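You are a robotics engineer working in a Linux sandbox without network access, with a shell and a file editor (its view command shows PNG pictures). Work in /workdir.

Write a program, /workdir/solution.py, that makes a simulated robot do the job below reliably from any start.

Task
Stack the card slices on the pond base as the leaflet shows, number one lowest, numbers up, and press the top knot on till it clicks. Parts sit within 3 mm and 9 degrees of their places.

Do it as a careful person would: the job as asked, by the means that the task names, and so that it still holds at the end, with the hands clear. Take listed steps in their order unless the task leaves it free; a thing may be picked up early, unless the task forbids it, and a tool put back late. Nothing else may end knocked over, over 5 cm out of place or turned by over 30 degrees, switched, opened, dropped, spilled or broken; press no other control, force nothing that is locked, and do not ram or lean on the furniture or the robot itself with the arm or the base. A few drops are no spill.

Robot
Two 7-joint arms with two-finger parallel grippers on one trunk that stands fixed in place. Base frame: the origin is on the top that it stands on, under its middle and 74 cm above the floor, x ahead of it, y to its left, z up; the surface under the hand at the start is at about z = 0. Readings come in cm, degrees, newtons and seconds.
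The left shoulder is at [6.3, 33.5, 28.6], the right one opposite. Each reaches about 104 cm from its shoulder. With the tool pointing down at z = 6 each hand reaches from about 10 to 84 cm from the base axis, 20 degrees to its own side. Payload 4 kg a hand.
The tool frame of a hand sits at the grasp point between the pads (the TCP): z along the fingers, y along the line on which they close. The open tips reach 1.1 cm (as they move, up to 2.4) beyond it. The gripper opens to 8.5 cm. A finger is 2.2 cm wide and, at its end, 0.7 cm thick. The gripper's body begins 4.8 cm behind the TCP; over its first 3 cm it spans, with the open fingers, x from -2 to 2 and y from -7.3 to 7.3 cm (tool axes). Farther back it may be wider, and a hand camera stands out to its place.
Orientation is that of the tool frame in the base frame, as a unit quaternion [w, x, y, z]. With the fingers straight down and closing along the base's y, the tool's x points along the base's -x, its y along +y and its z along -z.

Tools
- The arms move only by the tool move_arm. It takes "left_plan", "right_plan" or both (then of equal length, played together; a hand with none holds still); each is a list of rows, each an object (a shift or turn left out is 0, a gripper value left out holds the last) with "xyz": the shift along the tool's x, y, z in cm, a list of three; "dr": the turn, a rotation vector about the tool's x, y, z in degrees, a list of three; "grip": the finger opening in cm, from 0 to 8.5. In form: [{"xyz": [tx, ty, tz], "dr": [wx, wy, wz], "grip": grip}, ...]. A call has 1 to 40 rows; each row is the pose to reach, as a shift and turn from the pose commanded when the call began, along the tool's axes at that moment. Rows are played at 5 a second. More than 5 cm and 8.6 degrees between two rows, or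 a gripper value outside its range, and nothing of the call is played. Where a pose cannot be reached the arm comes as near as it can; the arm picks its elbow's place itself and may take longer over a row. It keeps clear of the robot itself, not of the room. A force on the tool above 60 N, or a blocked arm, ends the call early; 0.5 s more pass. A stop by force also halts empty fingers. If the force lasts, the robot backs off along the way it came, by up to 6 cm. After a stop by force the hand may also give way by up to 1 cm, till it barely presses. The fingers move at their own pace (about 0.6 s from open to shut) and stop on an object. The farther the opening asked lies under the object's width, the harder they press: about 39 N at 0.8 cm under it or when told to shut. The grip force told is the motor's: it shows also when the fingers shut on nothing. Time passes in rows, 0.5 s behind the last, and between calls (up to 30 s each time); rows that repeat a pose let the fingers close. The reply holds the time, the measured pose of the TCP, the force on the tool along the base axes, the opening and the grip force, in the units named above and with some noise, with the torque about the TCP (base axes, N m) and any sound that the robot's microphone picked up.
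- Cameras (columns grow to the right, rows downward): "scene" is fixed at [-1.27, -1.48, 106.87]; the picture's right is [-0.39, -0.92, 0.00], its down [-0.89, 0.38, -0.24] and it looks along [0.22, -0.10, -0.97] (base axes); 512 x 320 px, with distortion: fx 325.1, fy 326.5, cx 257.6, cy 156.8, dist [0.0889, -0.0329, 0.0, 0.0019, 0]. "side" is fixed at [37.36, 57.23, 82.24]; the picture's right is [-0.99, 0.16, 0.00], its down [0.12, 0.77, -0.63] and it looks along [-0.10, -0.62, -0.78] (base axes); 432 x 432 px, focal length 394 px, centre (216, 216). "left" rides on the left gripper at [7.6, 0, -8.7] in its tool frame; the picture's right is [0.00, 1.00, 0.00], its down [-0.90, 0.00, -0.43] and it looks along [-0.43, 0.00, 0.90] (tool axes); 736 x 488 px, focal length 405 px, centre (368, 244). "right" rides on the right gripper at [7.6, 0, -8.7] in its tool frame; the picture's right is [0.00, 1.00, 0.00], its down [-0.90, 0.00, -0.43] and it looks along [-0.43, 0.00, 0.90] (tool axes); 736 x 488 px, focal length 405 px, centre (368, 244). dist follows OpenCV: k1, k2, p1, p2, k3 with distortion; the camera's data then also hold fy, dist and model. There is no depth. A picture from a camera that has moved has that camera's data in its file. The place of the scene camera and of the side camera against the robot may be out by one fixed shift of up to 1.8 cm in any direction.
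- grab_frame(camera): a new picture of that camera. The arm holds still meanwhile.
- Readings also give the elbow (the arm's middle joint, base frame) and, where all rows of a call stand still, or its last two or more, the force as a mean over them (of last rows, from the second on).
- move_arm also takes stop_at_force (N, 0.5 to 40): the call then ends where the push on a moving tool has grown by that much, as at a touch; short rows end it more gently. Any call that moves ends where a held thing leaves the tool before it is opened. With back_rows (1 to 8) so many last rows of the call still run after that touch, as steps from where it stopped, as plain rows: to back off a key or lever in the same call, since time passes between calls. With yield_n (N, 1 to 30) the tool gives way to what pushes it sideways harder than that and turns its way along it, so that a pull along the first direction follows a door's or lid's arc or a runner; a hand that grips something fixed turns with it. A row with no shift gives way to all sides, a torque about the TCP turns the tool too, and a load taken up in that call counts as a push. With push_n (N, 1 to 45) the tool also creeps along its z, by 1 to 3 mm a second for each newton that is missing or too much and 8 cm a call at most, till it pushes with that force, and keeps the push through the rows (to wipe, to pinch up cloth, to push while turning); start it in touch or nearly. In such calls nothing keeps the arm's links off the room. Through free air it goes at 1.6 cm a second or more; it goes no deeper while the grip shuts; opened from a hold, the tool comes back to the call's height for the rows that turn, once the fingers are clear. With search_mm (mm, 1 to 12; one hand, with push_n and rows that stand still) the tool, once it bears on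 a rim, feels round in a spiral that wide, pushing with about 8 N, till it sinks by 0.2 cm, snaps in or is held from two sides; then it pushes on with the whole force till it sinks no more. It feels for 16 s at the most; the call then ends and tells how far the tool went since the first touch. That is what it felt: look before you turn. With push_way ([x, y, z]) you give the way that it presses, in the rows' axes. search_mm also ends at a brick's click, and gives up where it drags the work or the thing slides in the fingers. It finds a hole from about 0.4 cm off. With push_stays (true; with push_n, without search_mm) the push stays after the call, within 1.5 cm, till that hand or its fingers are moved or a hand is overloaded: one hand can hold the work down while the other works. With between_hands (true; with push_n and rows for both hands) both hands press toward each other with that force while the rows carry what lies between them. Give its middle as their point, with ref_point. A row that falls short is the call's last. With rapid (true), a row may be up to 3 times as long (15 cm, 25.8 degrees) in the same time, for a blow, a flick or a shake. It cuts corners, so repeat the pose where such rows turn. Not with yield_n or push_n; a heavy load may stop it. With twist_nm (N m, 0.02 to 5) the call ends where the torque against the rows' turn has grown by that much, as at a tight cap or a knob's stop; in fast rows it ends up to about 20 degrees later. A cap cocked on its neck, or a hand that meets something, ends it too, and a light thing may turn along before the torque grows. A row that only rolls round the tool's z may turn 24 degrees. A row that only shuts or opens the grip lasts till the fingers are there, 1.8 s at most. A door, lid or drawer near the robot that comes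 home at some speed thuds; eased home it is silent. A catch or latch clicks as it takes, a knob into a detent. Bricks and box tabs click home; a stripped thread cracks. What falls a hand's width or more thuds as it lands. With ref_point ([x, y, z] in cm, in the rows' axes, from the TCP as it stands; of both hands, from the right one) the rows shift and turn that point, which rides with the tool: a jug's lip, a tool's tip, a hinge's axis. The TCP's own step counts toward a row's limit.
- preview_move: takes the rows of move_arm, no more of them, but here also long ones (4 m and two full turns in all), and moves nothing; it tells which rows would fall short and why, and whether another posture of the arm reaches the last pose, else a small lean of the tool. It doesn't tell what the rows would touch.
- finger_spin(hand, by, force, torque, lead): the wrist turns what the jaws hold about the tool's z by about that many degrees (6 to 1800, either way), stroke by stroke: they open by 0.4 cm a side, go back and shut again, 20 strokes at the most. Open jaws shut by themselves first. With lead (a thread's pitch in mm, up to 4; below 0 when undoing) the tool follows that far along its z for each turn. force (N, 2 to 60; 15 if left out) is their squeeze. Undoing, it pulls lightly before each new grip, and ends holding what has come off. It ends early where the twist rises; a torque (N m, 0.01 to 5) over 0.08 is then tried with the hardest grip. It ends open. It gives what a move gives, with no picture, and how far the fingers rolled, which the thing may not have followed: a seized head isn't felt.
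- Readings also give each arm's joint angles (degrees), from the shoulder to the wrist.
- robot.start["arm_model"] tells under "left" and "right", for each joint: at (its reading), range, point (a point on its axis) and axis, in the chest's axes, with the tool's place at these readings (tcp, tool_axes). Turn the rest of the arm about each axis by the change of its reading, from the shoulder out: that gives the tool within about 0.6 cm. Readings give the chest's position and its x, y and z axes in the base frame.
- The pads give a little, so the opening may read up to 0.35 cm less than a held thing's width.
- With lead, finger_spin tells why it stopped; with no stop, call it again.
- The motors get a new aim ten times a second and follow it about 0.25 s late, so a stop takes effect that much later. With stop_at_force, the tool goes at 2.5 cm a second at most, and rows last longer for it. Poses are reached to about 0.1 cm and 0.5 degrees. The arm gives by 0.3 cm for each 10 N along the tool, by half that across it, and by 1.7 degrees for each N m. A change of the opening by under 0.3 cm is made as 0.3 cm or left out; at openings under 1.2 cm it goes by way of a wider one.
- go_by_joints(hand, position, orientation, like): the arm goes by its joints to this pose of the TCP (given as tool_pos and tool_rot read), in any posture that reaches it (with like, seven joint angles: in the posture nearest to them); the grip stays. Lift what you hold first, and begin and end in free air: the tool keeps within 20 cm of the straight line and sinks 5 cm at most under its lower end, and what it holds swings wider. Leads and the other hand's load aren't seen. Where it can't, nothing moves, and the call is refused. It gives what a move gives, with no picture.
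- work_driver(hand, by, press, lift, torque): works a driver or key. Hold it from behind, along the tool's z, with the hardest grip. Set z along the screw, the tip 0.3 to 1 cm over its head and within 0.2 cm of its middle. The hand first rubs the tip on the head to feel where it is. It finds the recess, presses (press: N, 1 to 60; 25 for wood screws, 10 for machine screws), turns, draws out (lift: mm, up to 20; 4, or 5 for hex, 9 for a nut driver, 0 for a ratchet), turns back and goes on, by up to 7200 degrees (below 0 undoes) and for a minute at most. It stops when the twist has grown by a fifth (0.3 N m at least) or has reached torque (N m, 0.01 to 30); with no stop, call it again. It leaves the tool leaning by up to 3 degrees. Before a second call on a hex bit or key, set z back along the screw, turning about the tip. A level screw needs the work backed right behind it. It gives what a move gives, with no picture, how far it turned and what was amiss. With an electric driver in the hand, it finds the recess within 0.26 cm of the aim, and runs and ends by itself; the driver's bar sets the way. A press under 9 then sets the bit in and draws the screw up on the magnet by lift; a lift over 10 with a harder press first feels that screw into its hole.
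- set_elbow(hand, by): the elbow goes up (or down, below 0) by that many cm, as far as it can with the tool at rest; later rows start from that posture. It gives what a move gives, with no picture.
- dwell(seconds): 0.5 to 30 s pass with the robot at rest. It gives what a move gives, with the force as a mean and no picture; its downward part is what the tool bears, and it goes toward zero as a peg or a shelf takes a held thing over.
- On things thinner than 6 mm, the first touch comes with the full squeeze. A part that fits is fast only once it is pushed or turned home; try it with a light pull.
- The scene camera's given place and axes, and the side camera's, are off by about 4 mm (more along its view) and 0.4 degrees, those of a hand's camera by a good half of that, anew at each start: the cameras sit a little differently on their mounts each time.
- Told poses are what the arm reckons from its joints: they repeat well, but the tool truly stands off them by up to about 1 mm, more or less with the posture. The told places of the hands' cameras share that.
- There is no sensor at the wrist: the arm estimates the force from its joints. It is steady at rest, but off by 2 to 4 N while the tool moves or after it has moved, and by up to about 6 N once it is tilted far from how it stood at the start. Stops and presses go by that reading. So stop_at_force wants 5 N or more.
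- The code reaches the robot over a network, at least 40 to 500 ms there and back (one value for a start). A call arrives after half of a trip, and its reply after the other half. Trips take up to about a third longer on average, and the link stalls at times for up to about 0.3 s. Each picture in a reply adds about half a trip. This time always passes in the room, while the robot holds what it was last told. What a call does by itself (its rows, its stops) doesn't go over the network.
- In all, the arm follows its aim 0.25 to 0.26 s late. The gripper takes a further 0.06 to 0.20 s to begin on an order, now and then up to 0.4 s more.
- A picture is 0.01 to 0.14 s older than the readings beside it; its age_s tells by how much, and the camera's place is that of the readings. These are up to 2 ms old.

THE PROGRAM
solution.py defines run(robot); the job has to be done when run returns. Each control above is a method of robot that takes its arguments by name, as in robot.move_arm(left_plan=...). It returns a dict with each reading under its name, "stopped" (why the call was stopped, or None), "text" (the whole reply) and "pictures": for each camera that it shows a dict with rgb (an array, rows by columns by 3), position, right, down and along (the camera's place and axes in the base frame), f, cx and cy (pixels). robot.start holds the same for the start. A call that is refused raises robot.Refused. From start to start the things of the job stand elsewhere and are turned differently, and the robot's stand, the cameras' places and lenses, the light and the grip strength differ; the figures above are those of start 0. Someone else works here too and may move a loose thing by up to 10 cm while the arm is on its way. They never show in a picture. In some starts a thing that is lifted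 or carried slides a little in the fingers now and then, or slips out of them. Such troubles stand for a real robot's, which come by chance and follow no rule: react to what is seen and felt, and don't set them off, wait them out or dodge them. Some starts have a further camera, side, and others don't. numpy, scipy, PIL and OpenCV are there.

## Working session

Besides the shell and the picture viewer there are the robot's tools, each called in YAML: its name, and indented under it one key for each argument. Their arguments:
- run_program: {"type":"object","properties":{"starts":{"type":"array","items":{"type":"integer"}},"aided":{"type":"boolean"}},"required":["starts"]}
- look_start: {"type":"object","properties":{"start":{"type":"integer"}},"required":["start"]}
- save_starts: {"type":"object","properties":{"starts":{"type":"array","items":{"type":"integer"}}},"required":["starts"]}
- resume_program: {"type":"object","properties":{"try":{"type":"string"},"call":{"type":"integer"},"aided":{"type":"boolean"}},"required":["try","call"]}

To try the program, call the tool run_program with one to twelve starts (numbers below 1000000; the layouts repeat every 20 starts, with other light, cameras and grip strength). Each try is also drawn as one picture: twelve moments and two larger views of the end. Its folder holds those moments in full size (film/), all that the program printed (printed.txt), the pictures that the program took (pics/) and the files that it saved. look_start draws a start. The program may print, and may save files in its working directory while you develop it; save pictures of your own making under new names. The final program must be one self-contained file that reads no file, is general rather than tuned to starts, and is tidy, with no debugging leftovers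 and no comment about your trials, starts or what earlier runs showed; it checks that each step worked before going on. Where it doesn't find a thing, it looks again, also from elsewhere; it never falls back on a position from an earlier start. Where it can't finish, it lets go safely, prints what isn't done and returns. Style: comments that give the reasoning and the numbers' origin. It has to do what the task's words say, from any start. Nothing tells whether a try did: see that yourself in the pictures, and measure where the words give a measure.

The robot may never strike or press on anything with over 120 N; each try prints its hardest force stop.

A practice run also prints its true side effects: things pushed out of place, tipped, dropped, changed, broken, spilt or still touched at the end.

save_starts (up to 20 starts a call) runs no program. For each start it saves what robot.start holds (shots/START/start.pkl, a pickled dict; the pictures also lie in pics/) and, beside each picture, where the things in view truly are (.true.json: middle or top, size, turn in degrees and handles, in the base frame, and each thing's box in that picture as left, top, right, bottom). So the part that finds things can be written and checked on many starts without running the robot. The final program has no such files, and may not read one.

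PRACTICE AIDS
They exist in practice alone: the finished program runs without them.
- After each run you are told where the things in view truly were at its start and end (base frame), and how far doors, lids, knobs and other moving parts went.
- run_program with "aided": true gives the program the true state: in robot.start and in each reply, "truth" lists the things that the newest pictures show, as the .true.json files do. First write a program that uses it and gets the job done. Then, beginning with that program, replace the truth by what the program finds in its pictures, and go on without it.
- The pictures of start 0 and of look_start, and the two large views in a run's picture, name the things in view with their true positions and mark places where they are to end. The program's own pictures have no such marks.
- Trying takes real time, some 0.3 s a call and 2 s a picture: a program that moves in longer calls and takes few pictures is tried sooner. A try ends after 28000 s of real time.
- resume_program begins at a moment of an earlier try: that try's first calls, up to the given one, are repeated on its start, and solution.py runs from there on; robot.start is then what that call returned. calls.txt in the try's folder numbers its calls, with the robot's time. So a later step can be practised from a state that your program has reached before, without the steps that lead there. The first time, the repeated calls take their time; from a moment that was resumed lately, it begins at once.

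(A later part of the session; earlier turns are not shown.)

```bash
cd /workdir; cat dev/hooks.py dev/mk.sh dev/load.py; for s in 0 9; do echo == $s; cat runs/008_start$s/log.txt | cut -c1-220; done
```

```text
# debugging hooks, appended to the parts in the development build
import sys,pickle,traceback,time
np.set_printoptions(precision=2,suppress=True,linewidth=200)
NUM={(7.4,4.0):1,(9.4,5.2):2,(10.8,5.8):3,(11.8,5.6):4,(12.0,4.8):5,(11.9,3.6):6,(3.0,3.0):7,(3.8,3.8):8,(6.2,4.5):9,(4.8,4.8):10,(4.4,4.4):11,(3.3,3.3):12,(1.8,1.8):13,(42.0,19.3):'L',(66.0,31.0):'B',(17.6,12.8):'P'}
class Rec:
    def __init__(s,robot):
        s.r=robot;s.log=[];s.start=robot.start;s.Refused=robot.Refused;s.truth={};s.n=0;s.t=0;s.eat(robot.start)
    def eat(s,rep):
        for t in rep.get('truth',[]):
            k=NUM.get(tuple(t['size'][:2]))
            if k: s.truth[k]=t
        s.t=rep.get('time_s',s.t)
    def __getattr__(s,n):
        f=getattr(s.r,n)
        def g(**k):
            s.n+=1
            hit=harness(s,n,k)
            rep=f(**k)
            if hit: rep['stopped']='the held thing left the tool (harness)'
            pass; s.eat(rep); s.log.append((s.n,n,k,rep))
            if n!='grab_frame' and n!='preview_move' and rep['text'].split(']]')[-1].strip(): print('    [%d %s]'%(s.n,n),rep['text'].split(']]')[-1].strip()[:150].replace('\n',' | '))
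            return rep
        return g
REC=None; JOB=None; DROP=0.0
_init=Job.__init__
def _keep(self,robot):
    global JOB,RNG; _init(self,robot); JOB=self; RNG=np.random.default_rng(int(robot.start['pictures']['scene']['rgb'].sum())%100000)
Job.__init__=_keep
DROPS={}
def harness(s,n,k):
    arm=JOB.arm
    if n!='move_arm' or not arm.load or not DROP: return False
    rows=k.get(arm.side+'_plan')
    if not rows or 'grip' in rows[0] or 'push_n' in k or DROPS.get(arm.load,0)>=1: return False
    if RNG.random()>DROP*min(len(rows)/(40 if 'stop_at_force' in k else 12),1): return False
    i=int(RNG.integers(len(rows))); rows[i]['grip']=min(arm.opening+.5,8.5); del rows[i+2:]
    DROPS[arm.load]=DROPS.get(arm.load,0)+1
    print('  [%d] HARNESS drops %d'%(s.n,arm.load)); return True
def _true(k,T):
    t=REC.truth.get(k)
    if not t: return ''
    xs=np.concatenate(solids_of(k)); c=apply(T,(xs.min(0)+xs.max(0))/2)
    return 'err %s yaw %.1f tilt %.1f/%.1f'%(c-t['centre'],wrap(yaw_of(T)-t['yaw']),tilt_of(T),t.get('tilt',0))
def dbg_world(job):
    w=job.world; print('base',w.base[:3,3],round(yaw_of(w.base),1),'leaflet',w.leaflet[:2,3],'board',w.board[:2,3])
    for k in sorted(w.parts): print('  part',k,w.parts[k][:3,3],'%.2f'%job.trust[k],_true(k,w.parts[k]))
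def dbg_plan(job,k,p,final):
    pk=job.world.parts[k]@p.grasp.tool
    print('[%d t=%.0f] PLAN %d %s %s at %s cost %.1f lean %.0f/%.0f'%(REC.n,REC.t,k,p.arm.side,'' if final else 'RELAY',job.world.parts[k][:3,3],p.grasp.cost,180-tilt_of(pk),180-tilt_of(p.target@p.grasp.tool)))
def dbg_part(job,k,T,merit): print('  [%d] refit merit %.2f'%(REC.n,merit),T[:3,3],'tilt %.1f'%tilt_of(T),_true(k,T))
def dbg_held(job,arm,f):
    D=f.pose@inv(arm.held); c=middle_of(arm.load)
    print('  [%d] held q %.2f seen %s shift'%(REC.n,quality(f),f.seen),apply(f.pose,c)-apply(arm.held,c),'turn',np.degrees(rotvec(D[:3,:3])),'open %.2f'%arm.opening,_true(arm.load,arm.real@f.pose))
def dbg_base(job,f):
    t=REC.truth.get('P'); top=apply(f.pose,PEG_TOP*UP); e=''
    if t: e='err %s'%(top-apply(pose(t['centre'])@turn('z',t['yaw']),(-POND[3],0,7.6)))
    print('  [%d] base q %.2f'%(REC.n,quality(f)),f.seen,'moved',top-apply(job.world.base,PEG_TOP*UP),'yaw %.1f'%yaw_of(f.pose),e)
def dbg_post(job,k,T):
    if T is None: print('  [%d] not on post'%REC.n)
    else: print('  [%d] on post'%REC.n,(inv(job.world.seat(k))@T)[:3,3],'%.1f'%gap(job.world.seat(k),T)[1],'true',REC.truth[k]['centre'] if k in REC.truth else '')
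def dbg_thread(job,arm,above): print('  [%d] above off'%REC.n,(arm.real-above)[:3,3],'%.2f'%gap(arm.real,above)[1],'force',arm.force,'q',arm.joints.round())
_run=run
def run(robot):
    global REC
    out=sys.stdout; sys.stdout=open('log.txt','w',buffering=1); REC=Rec(robot)
    try: _run(REC)
    except Exception: traceback.print_exc(file=sys.stdout)
    finally:
        print('TRUE',' '.join('%s:%s/%d/%d'%(k,REC.truth[k]['centre'][2],REC.truth[k]['yaw'],REC.truth[k].get('tilt',0)) for k in range(1,14) if k in REC.truth))
        print('END calls',REC.n,'t',REC.t,'cpu',time.process_time())
        pickle.dump((REC.start,REC.log),open('log.pkl','wb'))
cd /workdir; (cat parts/*.py dev/hooks.py; echo "$1") > solution.py; python3 -m pyflakes solution.py 2>/dev/null | head; python3 -c "import solution"
import glob,pickle,sys,json,time
for _f in sorted(glob.glob('/workdir/parts/*.py')): exec(compile(open(_f).read(),_f,'exec'))
np.set_printoptions(precision=3,suppress=True,linewidth=200)
sys.path.insert(0,'/workdir/dev')
from vis import hcat,vcat,rect
NUM={(7.4,4.0):1,(9.4,5.2):2,(10.8,5.8):3,(11.8,5.6):4,(12.0,4.8):5,(11.9,3.6):6,(3.0,3.0):7,(3.8,3.8):8,(6.2,4.5):9,(4.8,4.8):10,(4.4,4.4):11,(3.3,3.3):12,(1.8,1.8):13,(42.0,19.3):'L',(66.0,31.0):'B',(17.6,12.8):'P'}
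def truth_of(lst): return {NUM[tuple(t['size'][:2])]:t for t in lst}
def true_pose(k,t):
    T=pose(t['centre'])@turn('z',t['yaw'])
    if k=='P': return T@shift(-POND[3],0,-7.65+POND[2]-0.05)
    if k==13: return T
    xs=np.concatenate(solids_of(k))[:,0]
    return T@shift(-(xs.min()+xs.max())/2,0,-.5)
def pictures(run):
    st,log=pickle.load(open(run+'/log.pkl','rb')); last=st; out=[]
    for n,k,rep in log:
        if n=='grab_frame':
            h=k['camera']
            if h in('left','right'): out.append((h,rep['pictures'][h],last[h+'_opening'],truth_of(rep.get('truth',[]))))
        elif 'left_opening' in rep: last=rep
    return st,out
def draw(view,edges,box=None,z=2,reach=None,pad=15):
    P=np.concatenate([view.project(e.points) for e in edges])
    lo=np.clip(P.min(0)-pad,0,view.size-20).astype(int); hi=np.clip(P.max(0)+pad,lo+20,view.size).astype(int)
    if box: lo,hi=np.array(box[:2]),np.array(box[2:])
    if z is None: z=240/max(hi-lo)
    im=cv2.resize(view.image[lo[1]:hi[1],lo[0]:hi[0],::-1].astype(np.uint8),None,fx=z,fy=z,interpolation=cv2.INTER_CUBIC)
    for e in edges:
        e=e.where(view.shows(view.project(e.points)))
        if not len(e.points): continue
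        o,c=find_edge(view,e,2.0)
        for p,oo,cc in zip(view.project(e.points),o,c):
            q=((p-lo+.5)*z-.5)*16
            cv2.circle(im,(int(q[0]),int(q[1])),14,(255,0,0) if abs(oo)<.9 and cc>.5 else (255,0,255),-1,cv2.LINE_AA,4)
    return im
def calib(p,op):
    v=View(p,MOUNT,op); v.hidden[:]=0; v.camera=MOUNT.copy(); v.eye=MOUNT[:3,3]
    f=fit(finger_edges,np.eye(4),[v],(.2,.2,.2,.25,.25,.25),reach=.35,rounds=8,pivot=MOUNT[:3,3])
    return inv(f.pose)@MOUNT
def true_leaflet(t): return pose([*t['centre'][:2],0])@turn('z',t['yaw']+90)@shift(-9.65)
def true_world(TT):
    w=World(); w.base=true_pose('P',TT['P']); w.leaflet=true_leaflet(TT['L']); w.board=pose([*TT['B']['centre'][:2],0])@turn('z',TT['B']['yaw']+90); return w
def box_centre(k,T):
    xs=np.concatenate(solids_of(k)); return apply(T,(xs.min(0)+xs.max(0))/2)
def shots_of(run):
    "call -> (side, View with calibrated mount, truth)"
    st,log=pickle.load(open('/workdir/runs/'+run+'/log.pkl','rb')); op={s:st[s+'_opening'] for s in('left','right')}; out={}; mounts={}; tr={}
    if len(log[0])==3: log=[(i+1,*e) for i,e in enumerate(log)]
    for n,name,kw,rep in log:
        if 'left_opening' in rep: op={s:rep[s+'_opening'] for s in op}
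        tr={**tr,**truth_of(rep.get('truth',[]))}
        if name=='grab_frame' and kw['camera'] in op:
            s=kw['camera']; p=rep['pictures'][s]
            if s not in mounts: mounts[s]=camera_mount(p,op[s])[0]
            out[n]=(s,p,mounts[s],op[s],tr)
    return out
def view_of(e): return View(e[1],e[2],e[3])
== 0
base [23.03 -3.37  3.22] -90.0 leaflet [47.35 -5.87] board [27.51 -6.03]
  part 1 [17.35 12.51  0.69] 0.95 err [-0.06  0.2  -0.24] yaw -0.6 tilt 1.7/0.0
  part 2 [ 37.04 -20.3    0.93] 1.03 err [ 0.14 -0.2   0.03] yaw 0.1 tilt 0.9/0.0
  part 3 [ 17.39 -20.2    0.68] 0.99 err [ 0.02 -0.29 -0.19] yaw 0.5 tilt 1.1/0.0
  part 4 [41.28  5.62  0.83] 0.95 err [ 0.04  0.13 -0.07] yaw -0.2 tilt 0.9/0.0
  part 5 [ 27.49 -19.11   0.91] 1.03 err [ 0.11 -0.21  0.03] yaw 0.1 tilt 0.8/0.0
  part 6 [27.43 14.19  0.91] 0.95 err [0.04 0.15 0.04] yaw -0.1 tilt 1.3/0.0
  part 7 [ 25.46 -44.34  -0.22] 1.01 err [ 0.05 -0.45 -0.22] yaw -2.2 tilt 1.9/0.0
  part 8 [18.01 32.66 -0.08] 0.95 err [-0.08  0.17 -0.08] yaw 1.3 tilt 1.5/0.0
  part 9 [38.99 31.77 -0.1 ] 0.95 err [ 0.15  0.21 -0.08] yaw -0.4 tilt 1.3/0.0
  part 10 [ 20.52 -34.74   0.92] 1.01 err [ 0.12 -0.24  0.02] yaw -0.6 tilt 0.0/0.0
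  part 11 [36.47 20.13  0.94] 0.95 err [0.06 0.13 0.04] yaw -0.5 tilt 0.9/0.0
  part 12 [ 29.95 -33.24   1.07] 0.98 err [ 0.14 -0.14  0.17] yaw -0.4 tilt 1.2/0.0
  part 13 [46.36 12.68  0.88] 0.95 err [ 0.12  0.05 -0.03] yaw -108.7 tilt 90.7/88.0
[16 t=45] PLAN 1 right RELAY at [17.35 12.51  0.69] cost 3.4 lean 9/50
  [18] refit merit 1.00 [17.46 12.14  1.01] tilt 0.3 err [ 0.06 -0.16  0.12] yaw 0.1 tilt 0.3/0.0
  [20] refit merit 1.00 [17.46 12.14  1.01] tilt 0.2 err [ 0.06 -0.16  0.12] yaw 0.1 tilt 0.2/0.0
  [22] refit merit 0.99 [17.43 12.15  1.06] tilt 0.1 err [ 0.03 -0.15  0.16] yaw 0.1 tilt 0.1/0.0
  grip 1 width 4.00 opening 3.97 38.6 [0.8 1.  0.5]
  [25] held q 0.95 seen [0.87] shift [0.01 0.03 0.01] turn [-0.08  0.04 -0.21] open 3.97 err [ 0.03 -0.13  0.13] yaw 0.1 tilt 0.0/0.0
  lay down [24.32 -7.41  1.81] tilt 35 lean 45
    [27 move_arm] stopped in row 3 (right hand): the force on the tool changed by as much as was asked; the commanded pose now lies on the row's line, as far along as t
  [47] not on post
Stopped, since slice 1 was not found. Not put on: slice 1, slice 2, slice 3, slice 4, slice 5, slice 6, slice 7, slice 8, slice 9, slice 10, slice 11, slice 12, the top knot.
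TRUE 1:6.8/120/72 2:1.4/-90/0 3:1.4/-90/0 4:1.4/-161/0 5:1.4/-90/0 6:1.4/-90/0 7:0.5/28/0 8:0.5/57/0 9:0.5/-65/0 10:1.4/130/0 11:1.4/-29/0 12:1.4/100/0 13:0.9/59/88
END calls 74 t 178.6 cpu 41.54573226
== 9
base [22.79 16.95  3.14] -89.9 leaflet [47.13 14.31] board [27.3  14.13]
  part 1 [17.23 32.4   0.89] 0.95 err [-0.15  0.1   0.01] yaw 0.4 tilt 0.5/0.0
  part 2 [36.96 -0.33  1.15] 1.05 err [ 0.05 -0.23  0.26] yaw -0.0 tilt 1.4/0.0
  part 3 [17.44 -0.12  1.14] 1.05 err [ 0.05 -0.22  0.23] yaw -0.1 tilt 1.0/0.0
  part 4 [40.83 22.    0.58] 0.94 err [-0.08  0.36 -0.4 ] yaw -0.6 tilt 2.3/0.0
  part 5 [27.44  0.85  1.24] 1.05 err [ 0.06 -0.24  0.37] yaw 0.0 tilt 2.0/0.0
  part 6 [27.22 34.24  0.88] 0.95 err [-0.16  0.19 -0.01] yaw 0.2 tilt 0.2/0.0
  part 7 [ 44.14 -17.97   0.68] 0.98 err [ 0.01 -0.19  0.15] yaw -1.8 tilt 20.7/19.0
  part 8 [17.15 42.28  0.82] 0.95 err [-0.25  0.28 -0.08] yaw 0.2 tilt 0.3/0.0
  part 9 [44.56 42.45  1.04] 0.95 err [-0.35 -0.28  0.59] yaw -1.0 tilt 13.0/12.0
  part 10 [ 19.17 -12.2    1.29] 1.02 err [ 0.09 -0.2   0.39] yaw 0.3 tilt 1.6/0.0
  part 11 [35.61 42.57  0.84] 0.95 err [-0.18  0.27 -0.06] yaw 3.5 tilt 0.4/0.0
  part 12 [43.11 -9.59  1.35] 0.66 err [-0.15 -0.18  0.64] yaw -12.8 tilt 4.7/29.0
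  part 13 [45.62 10.88  0.82] 0.95 err [-0.01  0.16 -0.07] yaw -84.9 tilt 89.2/88.0
  drag right [17.5  29.96  4.55] [21.04 33.49  4.55]
    [17 move_arm] stopped in row 13 (right hand): the force on the tool changed by as much as was asked; the commanded pose now lies on the row's line, as far along as 
  dragged [21.14 33.55  4.54] [-0.8 -3.2  4.3]
  drag right [20.09 32.54  4.68] [16.55 29.    4.68]
    [24 move_arm] stopped in row 13 (right hand): the force on the tool changed by as much as was asked; the commanded pose now lies on the row's line, as far along as 
  dragged [16.89 29.18  4.6 ] [2.9 1.4 4.1]
  drag right [17.81 30.59  4.66] [15.89 25.97  4.66]
    [31 move_arm] stopped in row 13 (right hand): the force on the tool changed by as much as was asked; the commanded pose now lies on the row's line, as far along as 
  dragged [16.08 26.2   4.37] [3.8 1.3 5.5]
  [41] not on post
[45 t=109] PLAN 1 left RELAY at [21.71 44.06  2.24] cost 3.0 lean 59/70
  [47] refit merit 0.97 [21.89 43.93  2.25] tilt 162.8 err [-0.    0.11 -0.02] yaw 0.1 tilt 162.8/163.0
  [49] refit merit 0.94 [21.81 43.91  2.17] tilt 162.2 err [-0.08  0.08 -0.06] yaw 0.3 tilt 162.2/163.0
  replan 0.9380700872496947 0.08652819581316952 0.7796096798482267
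[50 t=121] PLAN 1 left RELAY at [21.81 43.91  2.17] cost 6.1 lean 65/65
  [52] refit merit 0.94 [21.84 43.88  2.19] tilt 162.8 err [-0.06  0.06 -0.08] yaw -0.2 tilt 162.8/163.0
  [54] refit merit 0.94 [21.94 43.92  2.3 ] tilt 163.0 err [0.04 0.1  0.02] yaw -0.0 tilt 163.0/163.0
  [56] refit merit 0.97 [21.89 43.93  2.25] tilt 162.8 err [-0.    0.1  -0.01] yaw 0.1 tilt 162.8/163.0
  grip 1 width 4.00 opening 3.95 26.9 [1.2 1.3 1.6]
  [59] held q 0.99 seen [0.9] shift [ 0.02 -0.08  0.02] turn [0.65 0.27 0.84] open 3.95 err [0.   0.11 0.  ] yaw 0.3 tilt 163.7/164.0
  lay down [23.28 12.56  8.31] tilt 61 lean 65
    [61 move_arm] stopped in row 6 (left hand): the force on the tool changed by as much as was asked; the commanded pose now lies on the row's line, as far along as th
  [65] not on post
Stopped, since slice 1 was not found. Not put on: slice 1, slice 2, slice 3, slice 4, slice 5, slice 6, slice 7, slice 8, slice 9, slice 10, slice 11, slice 12, the top knot.
TRUE 1:3.5/8/91 2:1.4/-90/0 3:1.4/-90/0 4:1.4/-179/0 5:1.4/-90/0 6:1.4/-90/0 7:1.0/119/19 8:1.4/-90/0 9:1.1/-26/12 10:1.4/92/0 11:1.4/-19/0 12:1.2/98/29 13:0.9/-107/88
END calls 66 t 152.9 cpu 55.717217418
```

```bash
cd /workdir; for s in 5 7 10 16; do echo == $s; grep -v '^  part' runs/008_start$s/log.txt | cut -c1-170; done
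```

```text
== 5
base [22.94 16.83  3.15] -90.0 leaflet [47.25 14.15] board [27.39 13.89]
  drag right [17.58 29.88  4.44] [19.49 34.5   4.44]
    [16 move_arm] stopped in row 13 (right hand): the force on the tool changed by as much as was asked; the commanded pose now lies on the row's line, as far along as 
  dragged [19.64 34.46  4.46] [-0.2 -3.   6. ]
  drag right [18.49 32.86  4.59] [16.58 28.24  4.59]
    [23 move_arm] stopped in row 13 (right hand): the force on the tool changed by as much as was asked; the commanded pose now lies on the row's line, as far along as 
  dragged [16.86 28.46  4.54] [2.5 2.2 6.9]
  drag right [17.15 30.01  4.59] [19.07 34.63  4.59]
    [30 move_arm] stopped in row 13 (right hand): the force on the tool changed by as much as was asked; the commanded pose now lies on the row's line, as far along as 
  dragged [19.26 34.71  4.57] [ 0.  -2.3  4.8]
  drag right [18.17 33.14  4.65] [18.17 28.14  4.65]
    [37 move_arm] stopped in row 13 (right hand): the force on the tool changed by as much as was asked; the commanded pose now lies on the row's line, as far along as 
  dragged [18.45 28.38  4.61] [-1.7  3.3  4.4]
  drag right [18.24 29.09  4.56] [18.24 34.09  4.56]
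    [44 move_arm] stopped in row 13 (right hand): the force on the tool changed by as much as was asked; the commanded pose now lies on the row's line, as far along as 
  dragged [18.41 34.    4.61] [ 0.7 -3.8  6. ]
  drag right [18.1  32.33  4.64] [16.19 27.71  4.64]
    [51 move_arm] stopped in row 13 (right hand): the force on the tool changed by as much as was asked; the commanded pose now lies on the row's line, as far along as 
  dragged [16.41 27.76  4.36] [0.7 1.7 5.6]
  [70] not on post
Stopped, since slice 1 was not found. Not put on: slice 1, slice 2, slice 3, slice 4, slice 5, slice 6, slice 7, slice 8, slice 9, slice 10, slice 11, slice 12, the top k
TRUE 1:2.9/-126/90 2:1.4/-90/0 3:1.4/-90/0 4:1.4/-91/0 5:1.4/-90/0 6:1.4/-90/0 7:1.4/87/0 8:0.5/117/0 9:0.9/-155/12 10:0.5/38/0 11:1.4/15/0 12:0.5/-86/0 13:0.9/-35/88
END calls 95 t 265.6 cpu 117.128024818
== 7
base [27.94 16.94  3.21] -89.8 leaflet [52.22 14.23] board [32.43 14.18]
[16 t=37] PLAN 1 right  at [22.39 32.58  0.79] cost 3.4 lean 11/10
  [22] base q 0.98 [1. 1.] moved [-0.06 -0.01  0.04] yaw -89.9 err [-0.03  0.13  0.14]
  [24] refit merit 1.00 [22.38 32.44  1.1 ] tilt 1.1 err [-0.01  0.14  0.19] yaw 0.1 tilt 1.1/0.0
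  [26] refit merit 0.98 [22.35 32.44  1.09] tilt 1.7 err [-0.03  0.14  0.19] yaw 0.1 tilt 1.7/0.0
  [28] refit merit 0.97 [22.36 32.43  1.1 ] tilt 0.8 err [-0.03  0.13  0.18] yaw 0.2 tilt 0.8/0.0
  grip 1 width 4.00 opening 3.98 20.5 [ 0.8  1.4 -0.4]
  [31] held q 0.94 seen [0.87] shift [-0.01  0.01  0.03] turn [-0.27 -0.63 -0.25] open 3.98 err [-0.07  0.08  0.14] yaw 0.4 tilt 0.5/0.0
  [33] held q 0.93 seen [0.88] shift [-0.02 -0.    0.04] turn [-0.14 -0.17 -0.05] open 3.98 err [-0.03  0.12  0.04] yaw -0.1 tilt 0.0/0.0
  [34] above off [0.01 0.03 0.05] 0.31 force [ 0.7 -1.3  0.2] q [ 55.  29. -10.  90.  -2.  52.  28.]
  thread left 0.08 [ 2.1 -1.5  0.9] off [-0.06 -0.01  0.04]
  [38] on post [-0.05 -0.02  0.06] 0.3 true [27.9, 14.5, 3.6]
[39 t=80] PLAN 2 right  at [41.92  0.12  1.17] cost 0.6 lean 10/10
  [45] base q 0.92 [0.94 0.94] moved [-0.    0.03  0.04] yaw -89.9 err [-0.03  0.16  0.19]
  [47] refit merit 1.00 [41.9   0.07  1.08] tilt 0.4 err [-0.    0.17  0.17] yaw 0.0 tilt 0.4/0.0
  [49] refit merit 0.99 [41.89  0.06  1.09] tilt 0.5 err [-0.01  0.15  0.17] yaw 0.1 tilt 0.5/0.0
  [51] refit merit 0.98 [41.89  0.05  1.08] tilt 0.3 err [-0.    0.15  0.17] yaw 0.1 tilt 0.3/0.0
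  grip 2 width 5.20 opening 5.15 20.8 [ 0.1 -0.5  0.2]
  [54] held q 0.97 seen [0.89] shift [-0.04 -0.01  0.02] turn [-0.24 -0.19 -0.07] open 5.15 err [-0.09  0.12  0.17] yaw 0.1 tilt 0.4/0.0
  [56] held q 0.89 seen [0.89] shift [-0.01 -0.    0.03] turn [ 0.42 -0.2   0.2 ] open 5.15 err [-0.08  0.14  0.07] yaw -0.2 tilt 0.1/0.0
  [57] above off [ 0.01  0.   -0.05] 0.10 force [ 0.7 -0.4 -2.6] q [58. 28. -6. 92. -2. 50. 28.]
  thread left 0.05 [-1.  -0.6 -1. ] off [ 0.02 -0.05 -0.  ]
  [61] on post [-0.03  0.01 -0.01] 0.4 true [28.0, 14.5, 4.6]
[63 t=125] PLAN 3 left  at [22.3   0.24  0.93] cost 1.2 lean 20/20
  [69] base q 0.91 [0.69 0.69] moved [ 0.03 -0.05 -0.13] yaw -89.7 err [-0.    0.11  0.06]
  [72] refit merit 0.99 [22.42  0.21  0.97] tilt 0.4 err [0.02 0.11 0.05] yaw -0.1 tilt 0.4/0.0
  [74] refit merit 0.98 [22.42  0.21  0.94] tilt 0.4 err [0.02 0.11 0.02] yaw -0.1 tilt 0.4/0.0
  [76] refit merit 0.98 [22.41  0.17  0.96] tilt 0.2 err [0.   0.06 0.05] yaw -0.1 tilt 0.2/0.0
  grip 3 width 5.80 opening 5.81 21.0 [-0.9 -1.2 -0.9]
  [79] held q 0.91 seen [0.9] shift [-0.02 -0.03 -0.  ] turn [-0.25 -0.03  0.06] open 5.81 err [0.02 0.02 0.06] yaw -0.0 tilt 0.0/0.0
  [81] held q 0.94 seen [0.9] shift [ 0.01 -0.   -0.01] turn [ 0.09  0.17 -0.03] open 5.81 err [0.02 0.07 0.03] yaw 0.3 tilt 0.0/0.0
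  [82] above off [-0.   -0.02 -0.13] 0.07 force [-0.3 -0.2 -1.7] q [ 40.  19. -17. 112.  18.  68.  23.]
    [83 move_arm] stopped in row 8 (left hand): the force on the tool changed by as much as was asked; the commanded pose now lies on the row's line, as far along as th
  thread left 9.10 [-0.8 -1.5  0.4] off [ 0.04 -0.09  9.1 ]
slice 3: it caught on the post; trying again
  [90] base q 0.91 [0.67 0.66] moved [ 0.02 -0.06  0.03] yaw -89.7 err [0.02 0.06 0.09]
  [92] held q 0.92 seen [0.91] shift [-0.02 -0.   -0.05] turn [  0.58 -16.71   0.14] open 5.81 err [0.06 0.05 0.07] yaw 0.1 tilt 17.0/17.0
  lay down [29.38 15.78  7.64] tilt 56 lean 60
    [94 move_arm] stopped in row 6 (left hand): the force on the tool changed by as much as was asked; the commanded pose now lies on the row's line, as far along as th
  [98] not on post
Stopped, since slice 3 was not found. Not put on: slice 3, slice 4, slice 5, slice 6, slice 7, slice 8, slice 9, slice 10, slice 11, slice 12, the top knot.
TRUE 1:3.6/-90/0 2:4.6/-90/0 3:9.8/-122/56 4:1.4/-90/0 5:1.4/-90/0 6:1.4/-90/0 7:0.5/-138/0 8:1.4/-90/0 9:1.4/103/0 10:1.2/-27/19 11:0.5/103/0 12:1.4/33/0 13:0.9/-4/126
END calls 100 t 193.3 cpu 24.922598725
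== 10
base [27.89  1.88  3.21] -89.4 leaflet [52.3  -1.04] board [32.47 -1.07]
[15 t=31] PLAN 1 right  at [22.29 17.44  0.77] cost 3.4 lean 11/10
  [21] base q 0.99 [1. 1.] moved [ 0.12 -0.23  0.11] yaw -89.8 err [ 0.1  -0.15  0.22]
  [23] refit merit 1.00 [22.47 17.16  1.12] tilt 1.0 err [ 0.08 -0.15  0.19] yaw 0.1 tilt 1.0/0.0
  [25] refit merit 0.98 [22.44 17.14  1.11] tilt 1.5 err [ 0.06 -0.16  0.21] yaw 0.2 tilt 1.5/0.0
  [27] refit merit 0.98 [22.44 17.15  1.13] tilt 0.4 err [ 0.05 -0.15  0.22] yaw 0.2 tilt 0.4/0.0
  grip 1 width 4.00 opening 3.96 28.2 [ 1.3  0.2 -0.4]
  [30] held q 0.97 seen [0.87] shift [-0.    0.   -0.08] turn [-0.2  -0.29 -0.09] open 3.96 err [-0.   -0.2   0.17] yaw 0.3 tilt 0.0/0.0
  [32] held q 0.96 seen [0.87] shift [-0.01  0.    0.02] turn [-0.09 -0.14 -0.04] open 3.96 err [ 0.03 -0.15  0.17] yaw 0.3 tilt 0.0/0.0
  [33] above off [ 0.02 -0.05 -0.05] 0.47 force [ 0.8 -0.5  0. ] q [ 34.  15. -18. 113.  -4.  45.  40.]
  thread left 0.03 [0.8 0.3 0.5] off [-0.02 -0.01 -0.02]
  [37] on post [-0.03 -0.01 -0.  ] 0.2 true [27.9, -0.5, 3.6]
[39 t=104] PLAN 2 left RELAY at [ 47.97 -19.95   1.49] cost 6.8 lean 9/30
  [41] refit merit 0.91 [ 47.96 -19.85   0.85] tilt 18.3 err [-0.06  0.15 -0.01] yaw 0.4 tilt 18.3/20.0
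  replan 0.9145404975170084 0.8018161132345363 4.515355415007665
[43 t=118] PLAN 2 right RELAY at [ 47.96 -19.85   0.85] cost 11.7 lean 10/20
  [45] refit merit 0.78 [ 48.14 -20.05   1.18] tilt 16.4 err [ 0.07 -0.08  0.49] yaw 1.0 tilt 16.4/20.0
  [47] refit merit 0.67 [ 48.11 -20.09   1.11] tilt 17.0 err [ 0.06 -0.1   0.37] yaw 1.0 tilt 17.0/20.0
[48 t=124] PLAN 2 right RELAY at [ 48.08 -20.14   1.04] cost 11.9 lean 11/20
  [50] refit merit 0.77 [ 48.13 -20.12   1.04] tilt 16.2 err [ 0.09 -0.14  0.3 ] yaw 0.5 tilt 16.2/20.0
  [52] refit merit 0.84 [ 48.08 -20.16   1.02] tilt 18.9 err [ 0.07 -0.16  0.19] yaw 0.1 tilt 18.9/20.0
  [54] refit merit 0.97 [ 48.05 -20.16   1.04] tilt 19.7 err [ 0.06 -0.16  0.21] yaw 0.1 tilt 19.7/20.0
  grip 2 width 5.29 opening 5.19 27.8 [0.  0.5 0.6]
  [57] held q 0.91 seen [0.9] shift [-0.02  0.05  0.03] turn [-0.33 -0.27 -0.  ] open 5.19 err [ 0.08 -0.17  0.17] yaw 0.0 tilt 19.3/19.0
  lay down [28.6   1.23  4.67] tilt 34 lean 20
slice 2: the right hand has no free way; trying again
  lay down [28.6   1.23  4.67] tilt 34 lean 20
slice 2: the right hand has no free way; trying again
  lay down [28.6   1.23  4.67] tilt 34 lean 20
slice 2: the right hand has no free way; trying again
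  lay down [28.6   1.23  4.67] tilt 34 lean 20
slice 2: the right hand has no free way; trying again
  lay down [28.6   1.23  4.67] tilt 34 lean 20
slice 2: the right hand has no free way; trying again
  lay down [28.6   1.23  4.67] tilt 34 lean 20
slice 2: the right hand has no free way; trying again
  lay down [28.6   1.23  4.67] tilt 34 lean 20
slice 2: the right hand has no free way; trying again
  lay down [28.6   1.23  4.67] tilt 34 lean 20
slice 2: the right hand has no free way; trying again
  lay down [28.6   1.23  4.67] tilt 34 lean 20
slice 2: the right hand has no free way; trying again
  lay down [28.6   1.23  4.67] tilt 34 lean 20
slice 2: the right hand has no free way; trying again
  lay down [28.6   1.23  4.67] tilt 34 lean 20
slice 2: the right hand has no free way; trying again
  lay down [28.6   1.23  4.67] tilt 34 lean 20
slice 2: the right hand has no free way; trying again
  lay down [28.6   1.23  4.67] tilt 34 lean 20
slice 2: the right hand has no free way; trying again
  lay down [28.6   1.23  4.67] tilt 34 lean 20
slice 2: the right hand has no free way; trying again
  lay down [28.6   1.23  4.67] tilt 34 lean 20
slice 2: the right hand has no free way; trying again
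  lay down [28.6   1.23  4.67] tilt 34 lean 20
slice 2: the right hand has no free way; trying again
  lay down [28.6   1.23  4.67] tilt 34 lean 20
slice 2: the right hand has no free way; trying again
  lay down [28.6   1.23  4.67] tilt 34 lean 20
slice 2: the right hand has no free way; trying again
  lay down [28.6   1.23  4.67] tilt 34 lean 20
slice 2: the right hand has no free way; trying again
  lay down [28.6   1.23  4.67] tilt 34 lean 20
slice 2: the right hand has no free way; trying again
  lay down [28.6   1.23  4.67] tilt 34 lean 20
slice 2: the right hand has no free way; trying again
Stopped, since slice 2 would not go on. Not put on: slice 2, slice 3, slice 4, slice 5, slice 6, slice 7, slice 8, slice 9, slice 10, slice 11, slice 12, the top knot.
  lay down [28.6   1.23  4.67] tilt 34 lean 20
    [79 move_arm] stopped in row 40 (right hand): the force on the tool changed by as much as was asked; the commanded pose now lies on the row's line, as far along as 
TRUE 1:3.6/-90/0 2:1.3/89/19 3:1.4/-90/0 4:1.4/78/0 5:1.4/-90/0 6:1.4/-90/0 7:0.5/140/0 8:1.4/-90/0 9:1.4/166/21 10:1.4/-69/0 11:0.5/-68/0 12:0.5/-82/0 13:1.8/173/88
END calls 82 t 199.3 cpu 88.006329787
== 16
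base [27.89 11.88  3.15] -89.8 leaflet [52.03  9.98] board [32.42  9.04]
[14 t=25] PLAN 1 right  at [22.38 27.47  0.74] cost 3.4 lean 10/10
  [20] base q 0.95 [1. 1.] moved [ 0.09 -0.06  0.08] yaw -90.2 err [0.08 0.02 0.13]
  [22] refit merit 1.00 [22.54 27.33  1.09] tilt 1.2 err [0.14 0.02 0.15] yaw -0.2 tilt 1.2/0.0
  [24] refit merit 0.95 [22.47 27.31  1.11] tilt 2.9 err [ 0.1  -0.    0.16] yaw -0.0 tilt 2.9/0.0
  [26] refit merit 0.11 [22.43 27.31  1.11] tilt 3.1 err [-5.2  -6.8   0.15] yaw 1.2 tilt 3.1/0.0
  backing off 0.018235803439703473
[31 t=53] PLAN 1 left  at [27.87 34.09  1.06] cost 1.8 lean 30/30
  [37] base q 0.97 [0.69 0.69] moved [-0.07  0.08 -0.08] yaw -90.1 err [0.02 0.09 0.05]
  [39] refit merit 0.99 [27.67 34.22  0.94] tilt 0.2 err [-0.02  0.12  0.04] yaw 0.2 tilt 0.2/0.0
  [41] refit merit 0.99 [27.67 34.23  0.94] tilt 0.2 err [-0.02  0.13  0.03] yaw 0.2 tilt 0.2/0.0
  [43] refit merit 0.00 [27.67 34.23  0.94] tilt 0.2 err [-0.02  0.13  0.03] yaw 0.2 tilt 0.2/0.0
  backing off 0.057175277570363836
[47 t=73] PLAN 1 left  at [27.71 34.23  0.91] cost 1.8 lean 30/30
  [49] refit merit 0.99 [27.69 34.22  0.91] tilt 0.1 err [-0.    0.12  0.01] yaw 0.3 tilt 0.1/0.0
  [51] refit merit 0.99 [27.69 34.22  0.91] tilt 0.1 err [-0.    0.12  0.01] yaw 0.3 tilt 0.1/0.0
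  [53] refit merit 0.00 [27.69 34.22  0.91] tilt 0.1 err [-0.    0.12  0.01] yaw 0.3 tilt 0.1/0.0
  backing off 0.06725266432109242
[57 t=88] PLAN 1 left  at [27.72 34.21  0.96] cost 1.8 lean 30/30
  [59] refit merit 0.99 [27.71 34.22  0.93] tilt 0.2 err [0.02 0.12 0.03] yaw 0.2 tilt 0.2/0.0
  [61] refit merit 0.99 [27.71 34.22  0.93] tilt 0.2 err [0.02 0.12 0.02] yaw 0.2 tilt 0.2/0.0
  [63] refit merit 0.00 [27.71 34.22  0.93] tilt 0.2 err [0.02 0.12 0.02] yaw 0.2 tilt 0.2/0.0
  backing off 0.059438732820354605
[67 t=104] PLAN 1 left  at [27.68 34.24  0.94] cost 1.8 lean 30/30
  [69] refit merit 0.99 [27.69 34.22  0.95] tilt 0.1 err [-0.    0.12  0.05] yaw 0.2 tilt 0.1/0.0
  [71] refit merit 0.99 [27.69 34.22  0.95] tilt 0.1 err [-0.    0.12  0.05] yaw 0.2 tilt 0.1/0.0
  [73] refit merit 0.00 [27.69 34.22  0.95] tilt 0.1 err [-0.    0.12  0.05] yaw 0.2 tilt 0.1/0.0
  backing off 0.019586267159323045
[77 t=118] PLAN 1 left  at [27.7  34.22  0.92] cost 1.8 lean 30/30
  [79] refit merit 0.99 [27.69 34.22  0.92] tilt 0.1 err [0.01 0.12 0.02] yaw 0.3 tilt 0.1/0.0
  [81] refit merit 0.99 [27.69 34.22  0.92] tilt 0.1 err [0.01 0.12 0.02] yaw 0.3 tilt 0.1/0.0
  [83] refit merit 0.00 [27.69 34.22  0.92] tilt 0.1 err [0.01 0.12 0.02] yaw 0.3 tilt 0.1/0.0
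  backing off 0.07057520017820806
[87 t=133] PLAN 1 left  at [27.7  34.23  0.91] cost 1.8 lean 30/30
  [89] refit merit 0.99 [27.69 34.2   0.97] tilt 0.3 err [0.   0.1  0.07] yaw 0.2 tilt 0.3/0.0
  [91] refit merit 0.99 [27.69 34.2   0.97] tilt 0.2 err [0.   0.1  0.07] yaw 0.2 tilt 0.2/0.0
  [93] refit merit 0.00 [27.69 34.2   0.97] tilt 0.2 err [0.   0.1  0.07] yaw 0.2 tilt 0.2/0.0
  backing off 0.03557523975486898
[97 t=147] PLAN 1 left  at [27.71 34.21  0.93] cost 1.8 lean 30/30
  [99] refit merit 0.99 [27.71 34.21  0.93] tilt 0.2 err [0.02 0.11 0.03] yaw 0.2 tilt 0.2/0.0
  [101] refit merit 0.99 [27.71 34.21  0.93] tilt 0.2 err [0.02 0.11 0.03] yaw 0.2 tilt 0.2/0.0
  [103] refit merit 0.00 [27.71 34.21  0.93] tilt 0.2 err [0.02 0.11 0.03] yaw 0.2 tilt 0.2/0.0
  backing off 0.025127513283005172
[107 t=162] PLAN 1 left  at [27.71 34.17  0.95] cost 1.8 lean 30/30
  [109] refit merit 0.99 [27.71 34.19  0.92] tilt 0.1 err [0.02 0.09 0.02] yaw 0.2 tilt 0.1/0.0
  [111] refit merit 0.99 [27.71 34.19  0.92] tilt 0.1 err [0.02 0.09 0.02] yaw 0.2 tilt 0.1/0.0
  [113] refit merit 0.00 [27.71 34.19  0.92] tilt 0.1 err [0.02 0.09 0.02] yaw 0.2 tilt 0.1/0.0
  backing off 0.028037477121710022
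[117 t=178] PLAN 1 left  at [27.69 34.2   0.92] cost 1.8 lean 30/30
  [119] refit merit 0.99 [27.71 34.21  0.92] tilt 0.1 err [0.02 0.11 0.02] yaw 0.2 tilt 0.1/0.0
  [121] refit merit 0.99 [27.71 34.21  0.92] tilt 0.1 err [0.02 0.11 0.02] yaw 0.2 tilt 0.1/0.0
  [123] refit merit 0.00 [27.71 34.21  0.92] tilt 0.1 err [0.02 0.11 0.02] yaw 0.2 tilt 0.1/0.0
  backing off 0.01796914152102628
[127 t=193] PLAN 1 left  at [27.68 34.22  0.92] cost 1.8 lean 30/30
  [129] refit merit 0.99 [27.69 34.2   0.93] tilt 0.1 err [-0.    0.1   0.03] yaw 0.3 tilt 0.1/0.0
  [131] refit merit 0.99 [27.69 34.2   0.93] tilt 0.1 err [-0.    0.1   0.03] yaw 0.3 tilt 0.1/0.0
  [133] refit merit 0.00 [27.69 34.2   0.93] tilt 0.1 err [-0.    0.1   0.03] yaw 0.3 tilt 0.1/0.0
  backing off 0.04388241084615988
[137 t=209] PLAN 1 left  at [27.7  34.22  0.91] cost 1.8 lean 30/30
  [139] refit merit 0.99 [27.69 34.2   0.93] tilt 0.0 err [0.01 0.1  0.03] yaw 0.3 tilt 0.0/0.0
  [141] refit merit 0.99 [27.69 34.2   0.93] tilt 0.0 err [0.01 0.1  0.04] yaw 0.3 tilt 0.0/0.0
  [143] refit merit 0.00 [27.69 34.2   0.93] tilt 0.0 err [0.01 0.1  0.04] yaw 0.3 tilt 0.0/0.0
  backing off 0.07253715633975116
Stopped, since slice 1 would not go on. Not put on: slice 1, slice 2, slice 3, slice 4, slice 5, slice 6, slice 7, slice 8, slice 9, slice 10, slice 11, slice 12, the top
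TRUE 1:1.4/-90/0 2:1.4/-90/0 3:1.4/-90/0 4:1.4/-90/0 5:1.4/-90/0 6:1.4/-90/0 7:1.4/-54/0 8:1.4/-90/0 9:1.0/89/13 10:1.4/28/0 11:1.0/22/13 12:0.5/10/0 13:0.9/-41/88
END calls 148 t 230.5 cpu 59.242805037
```

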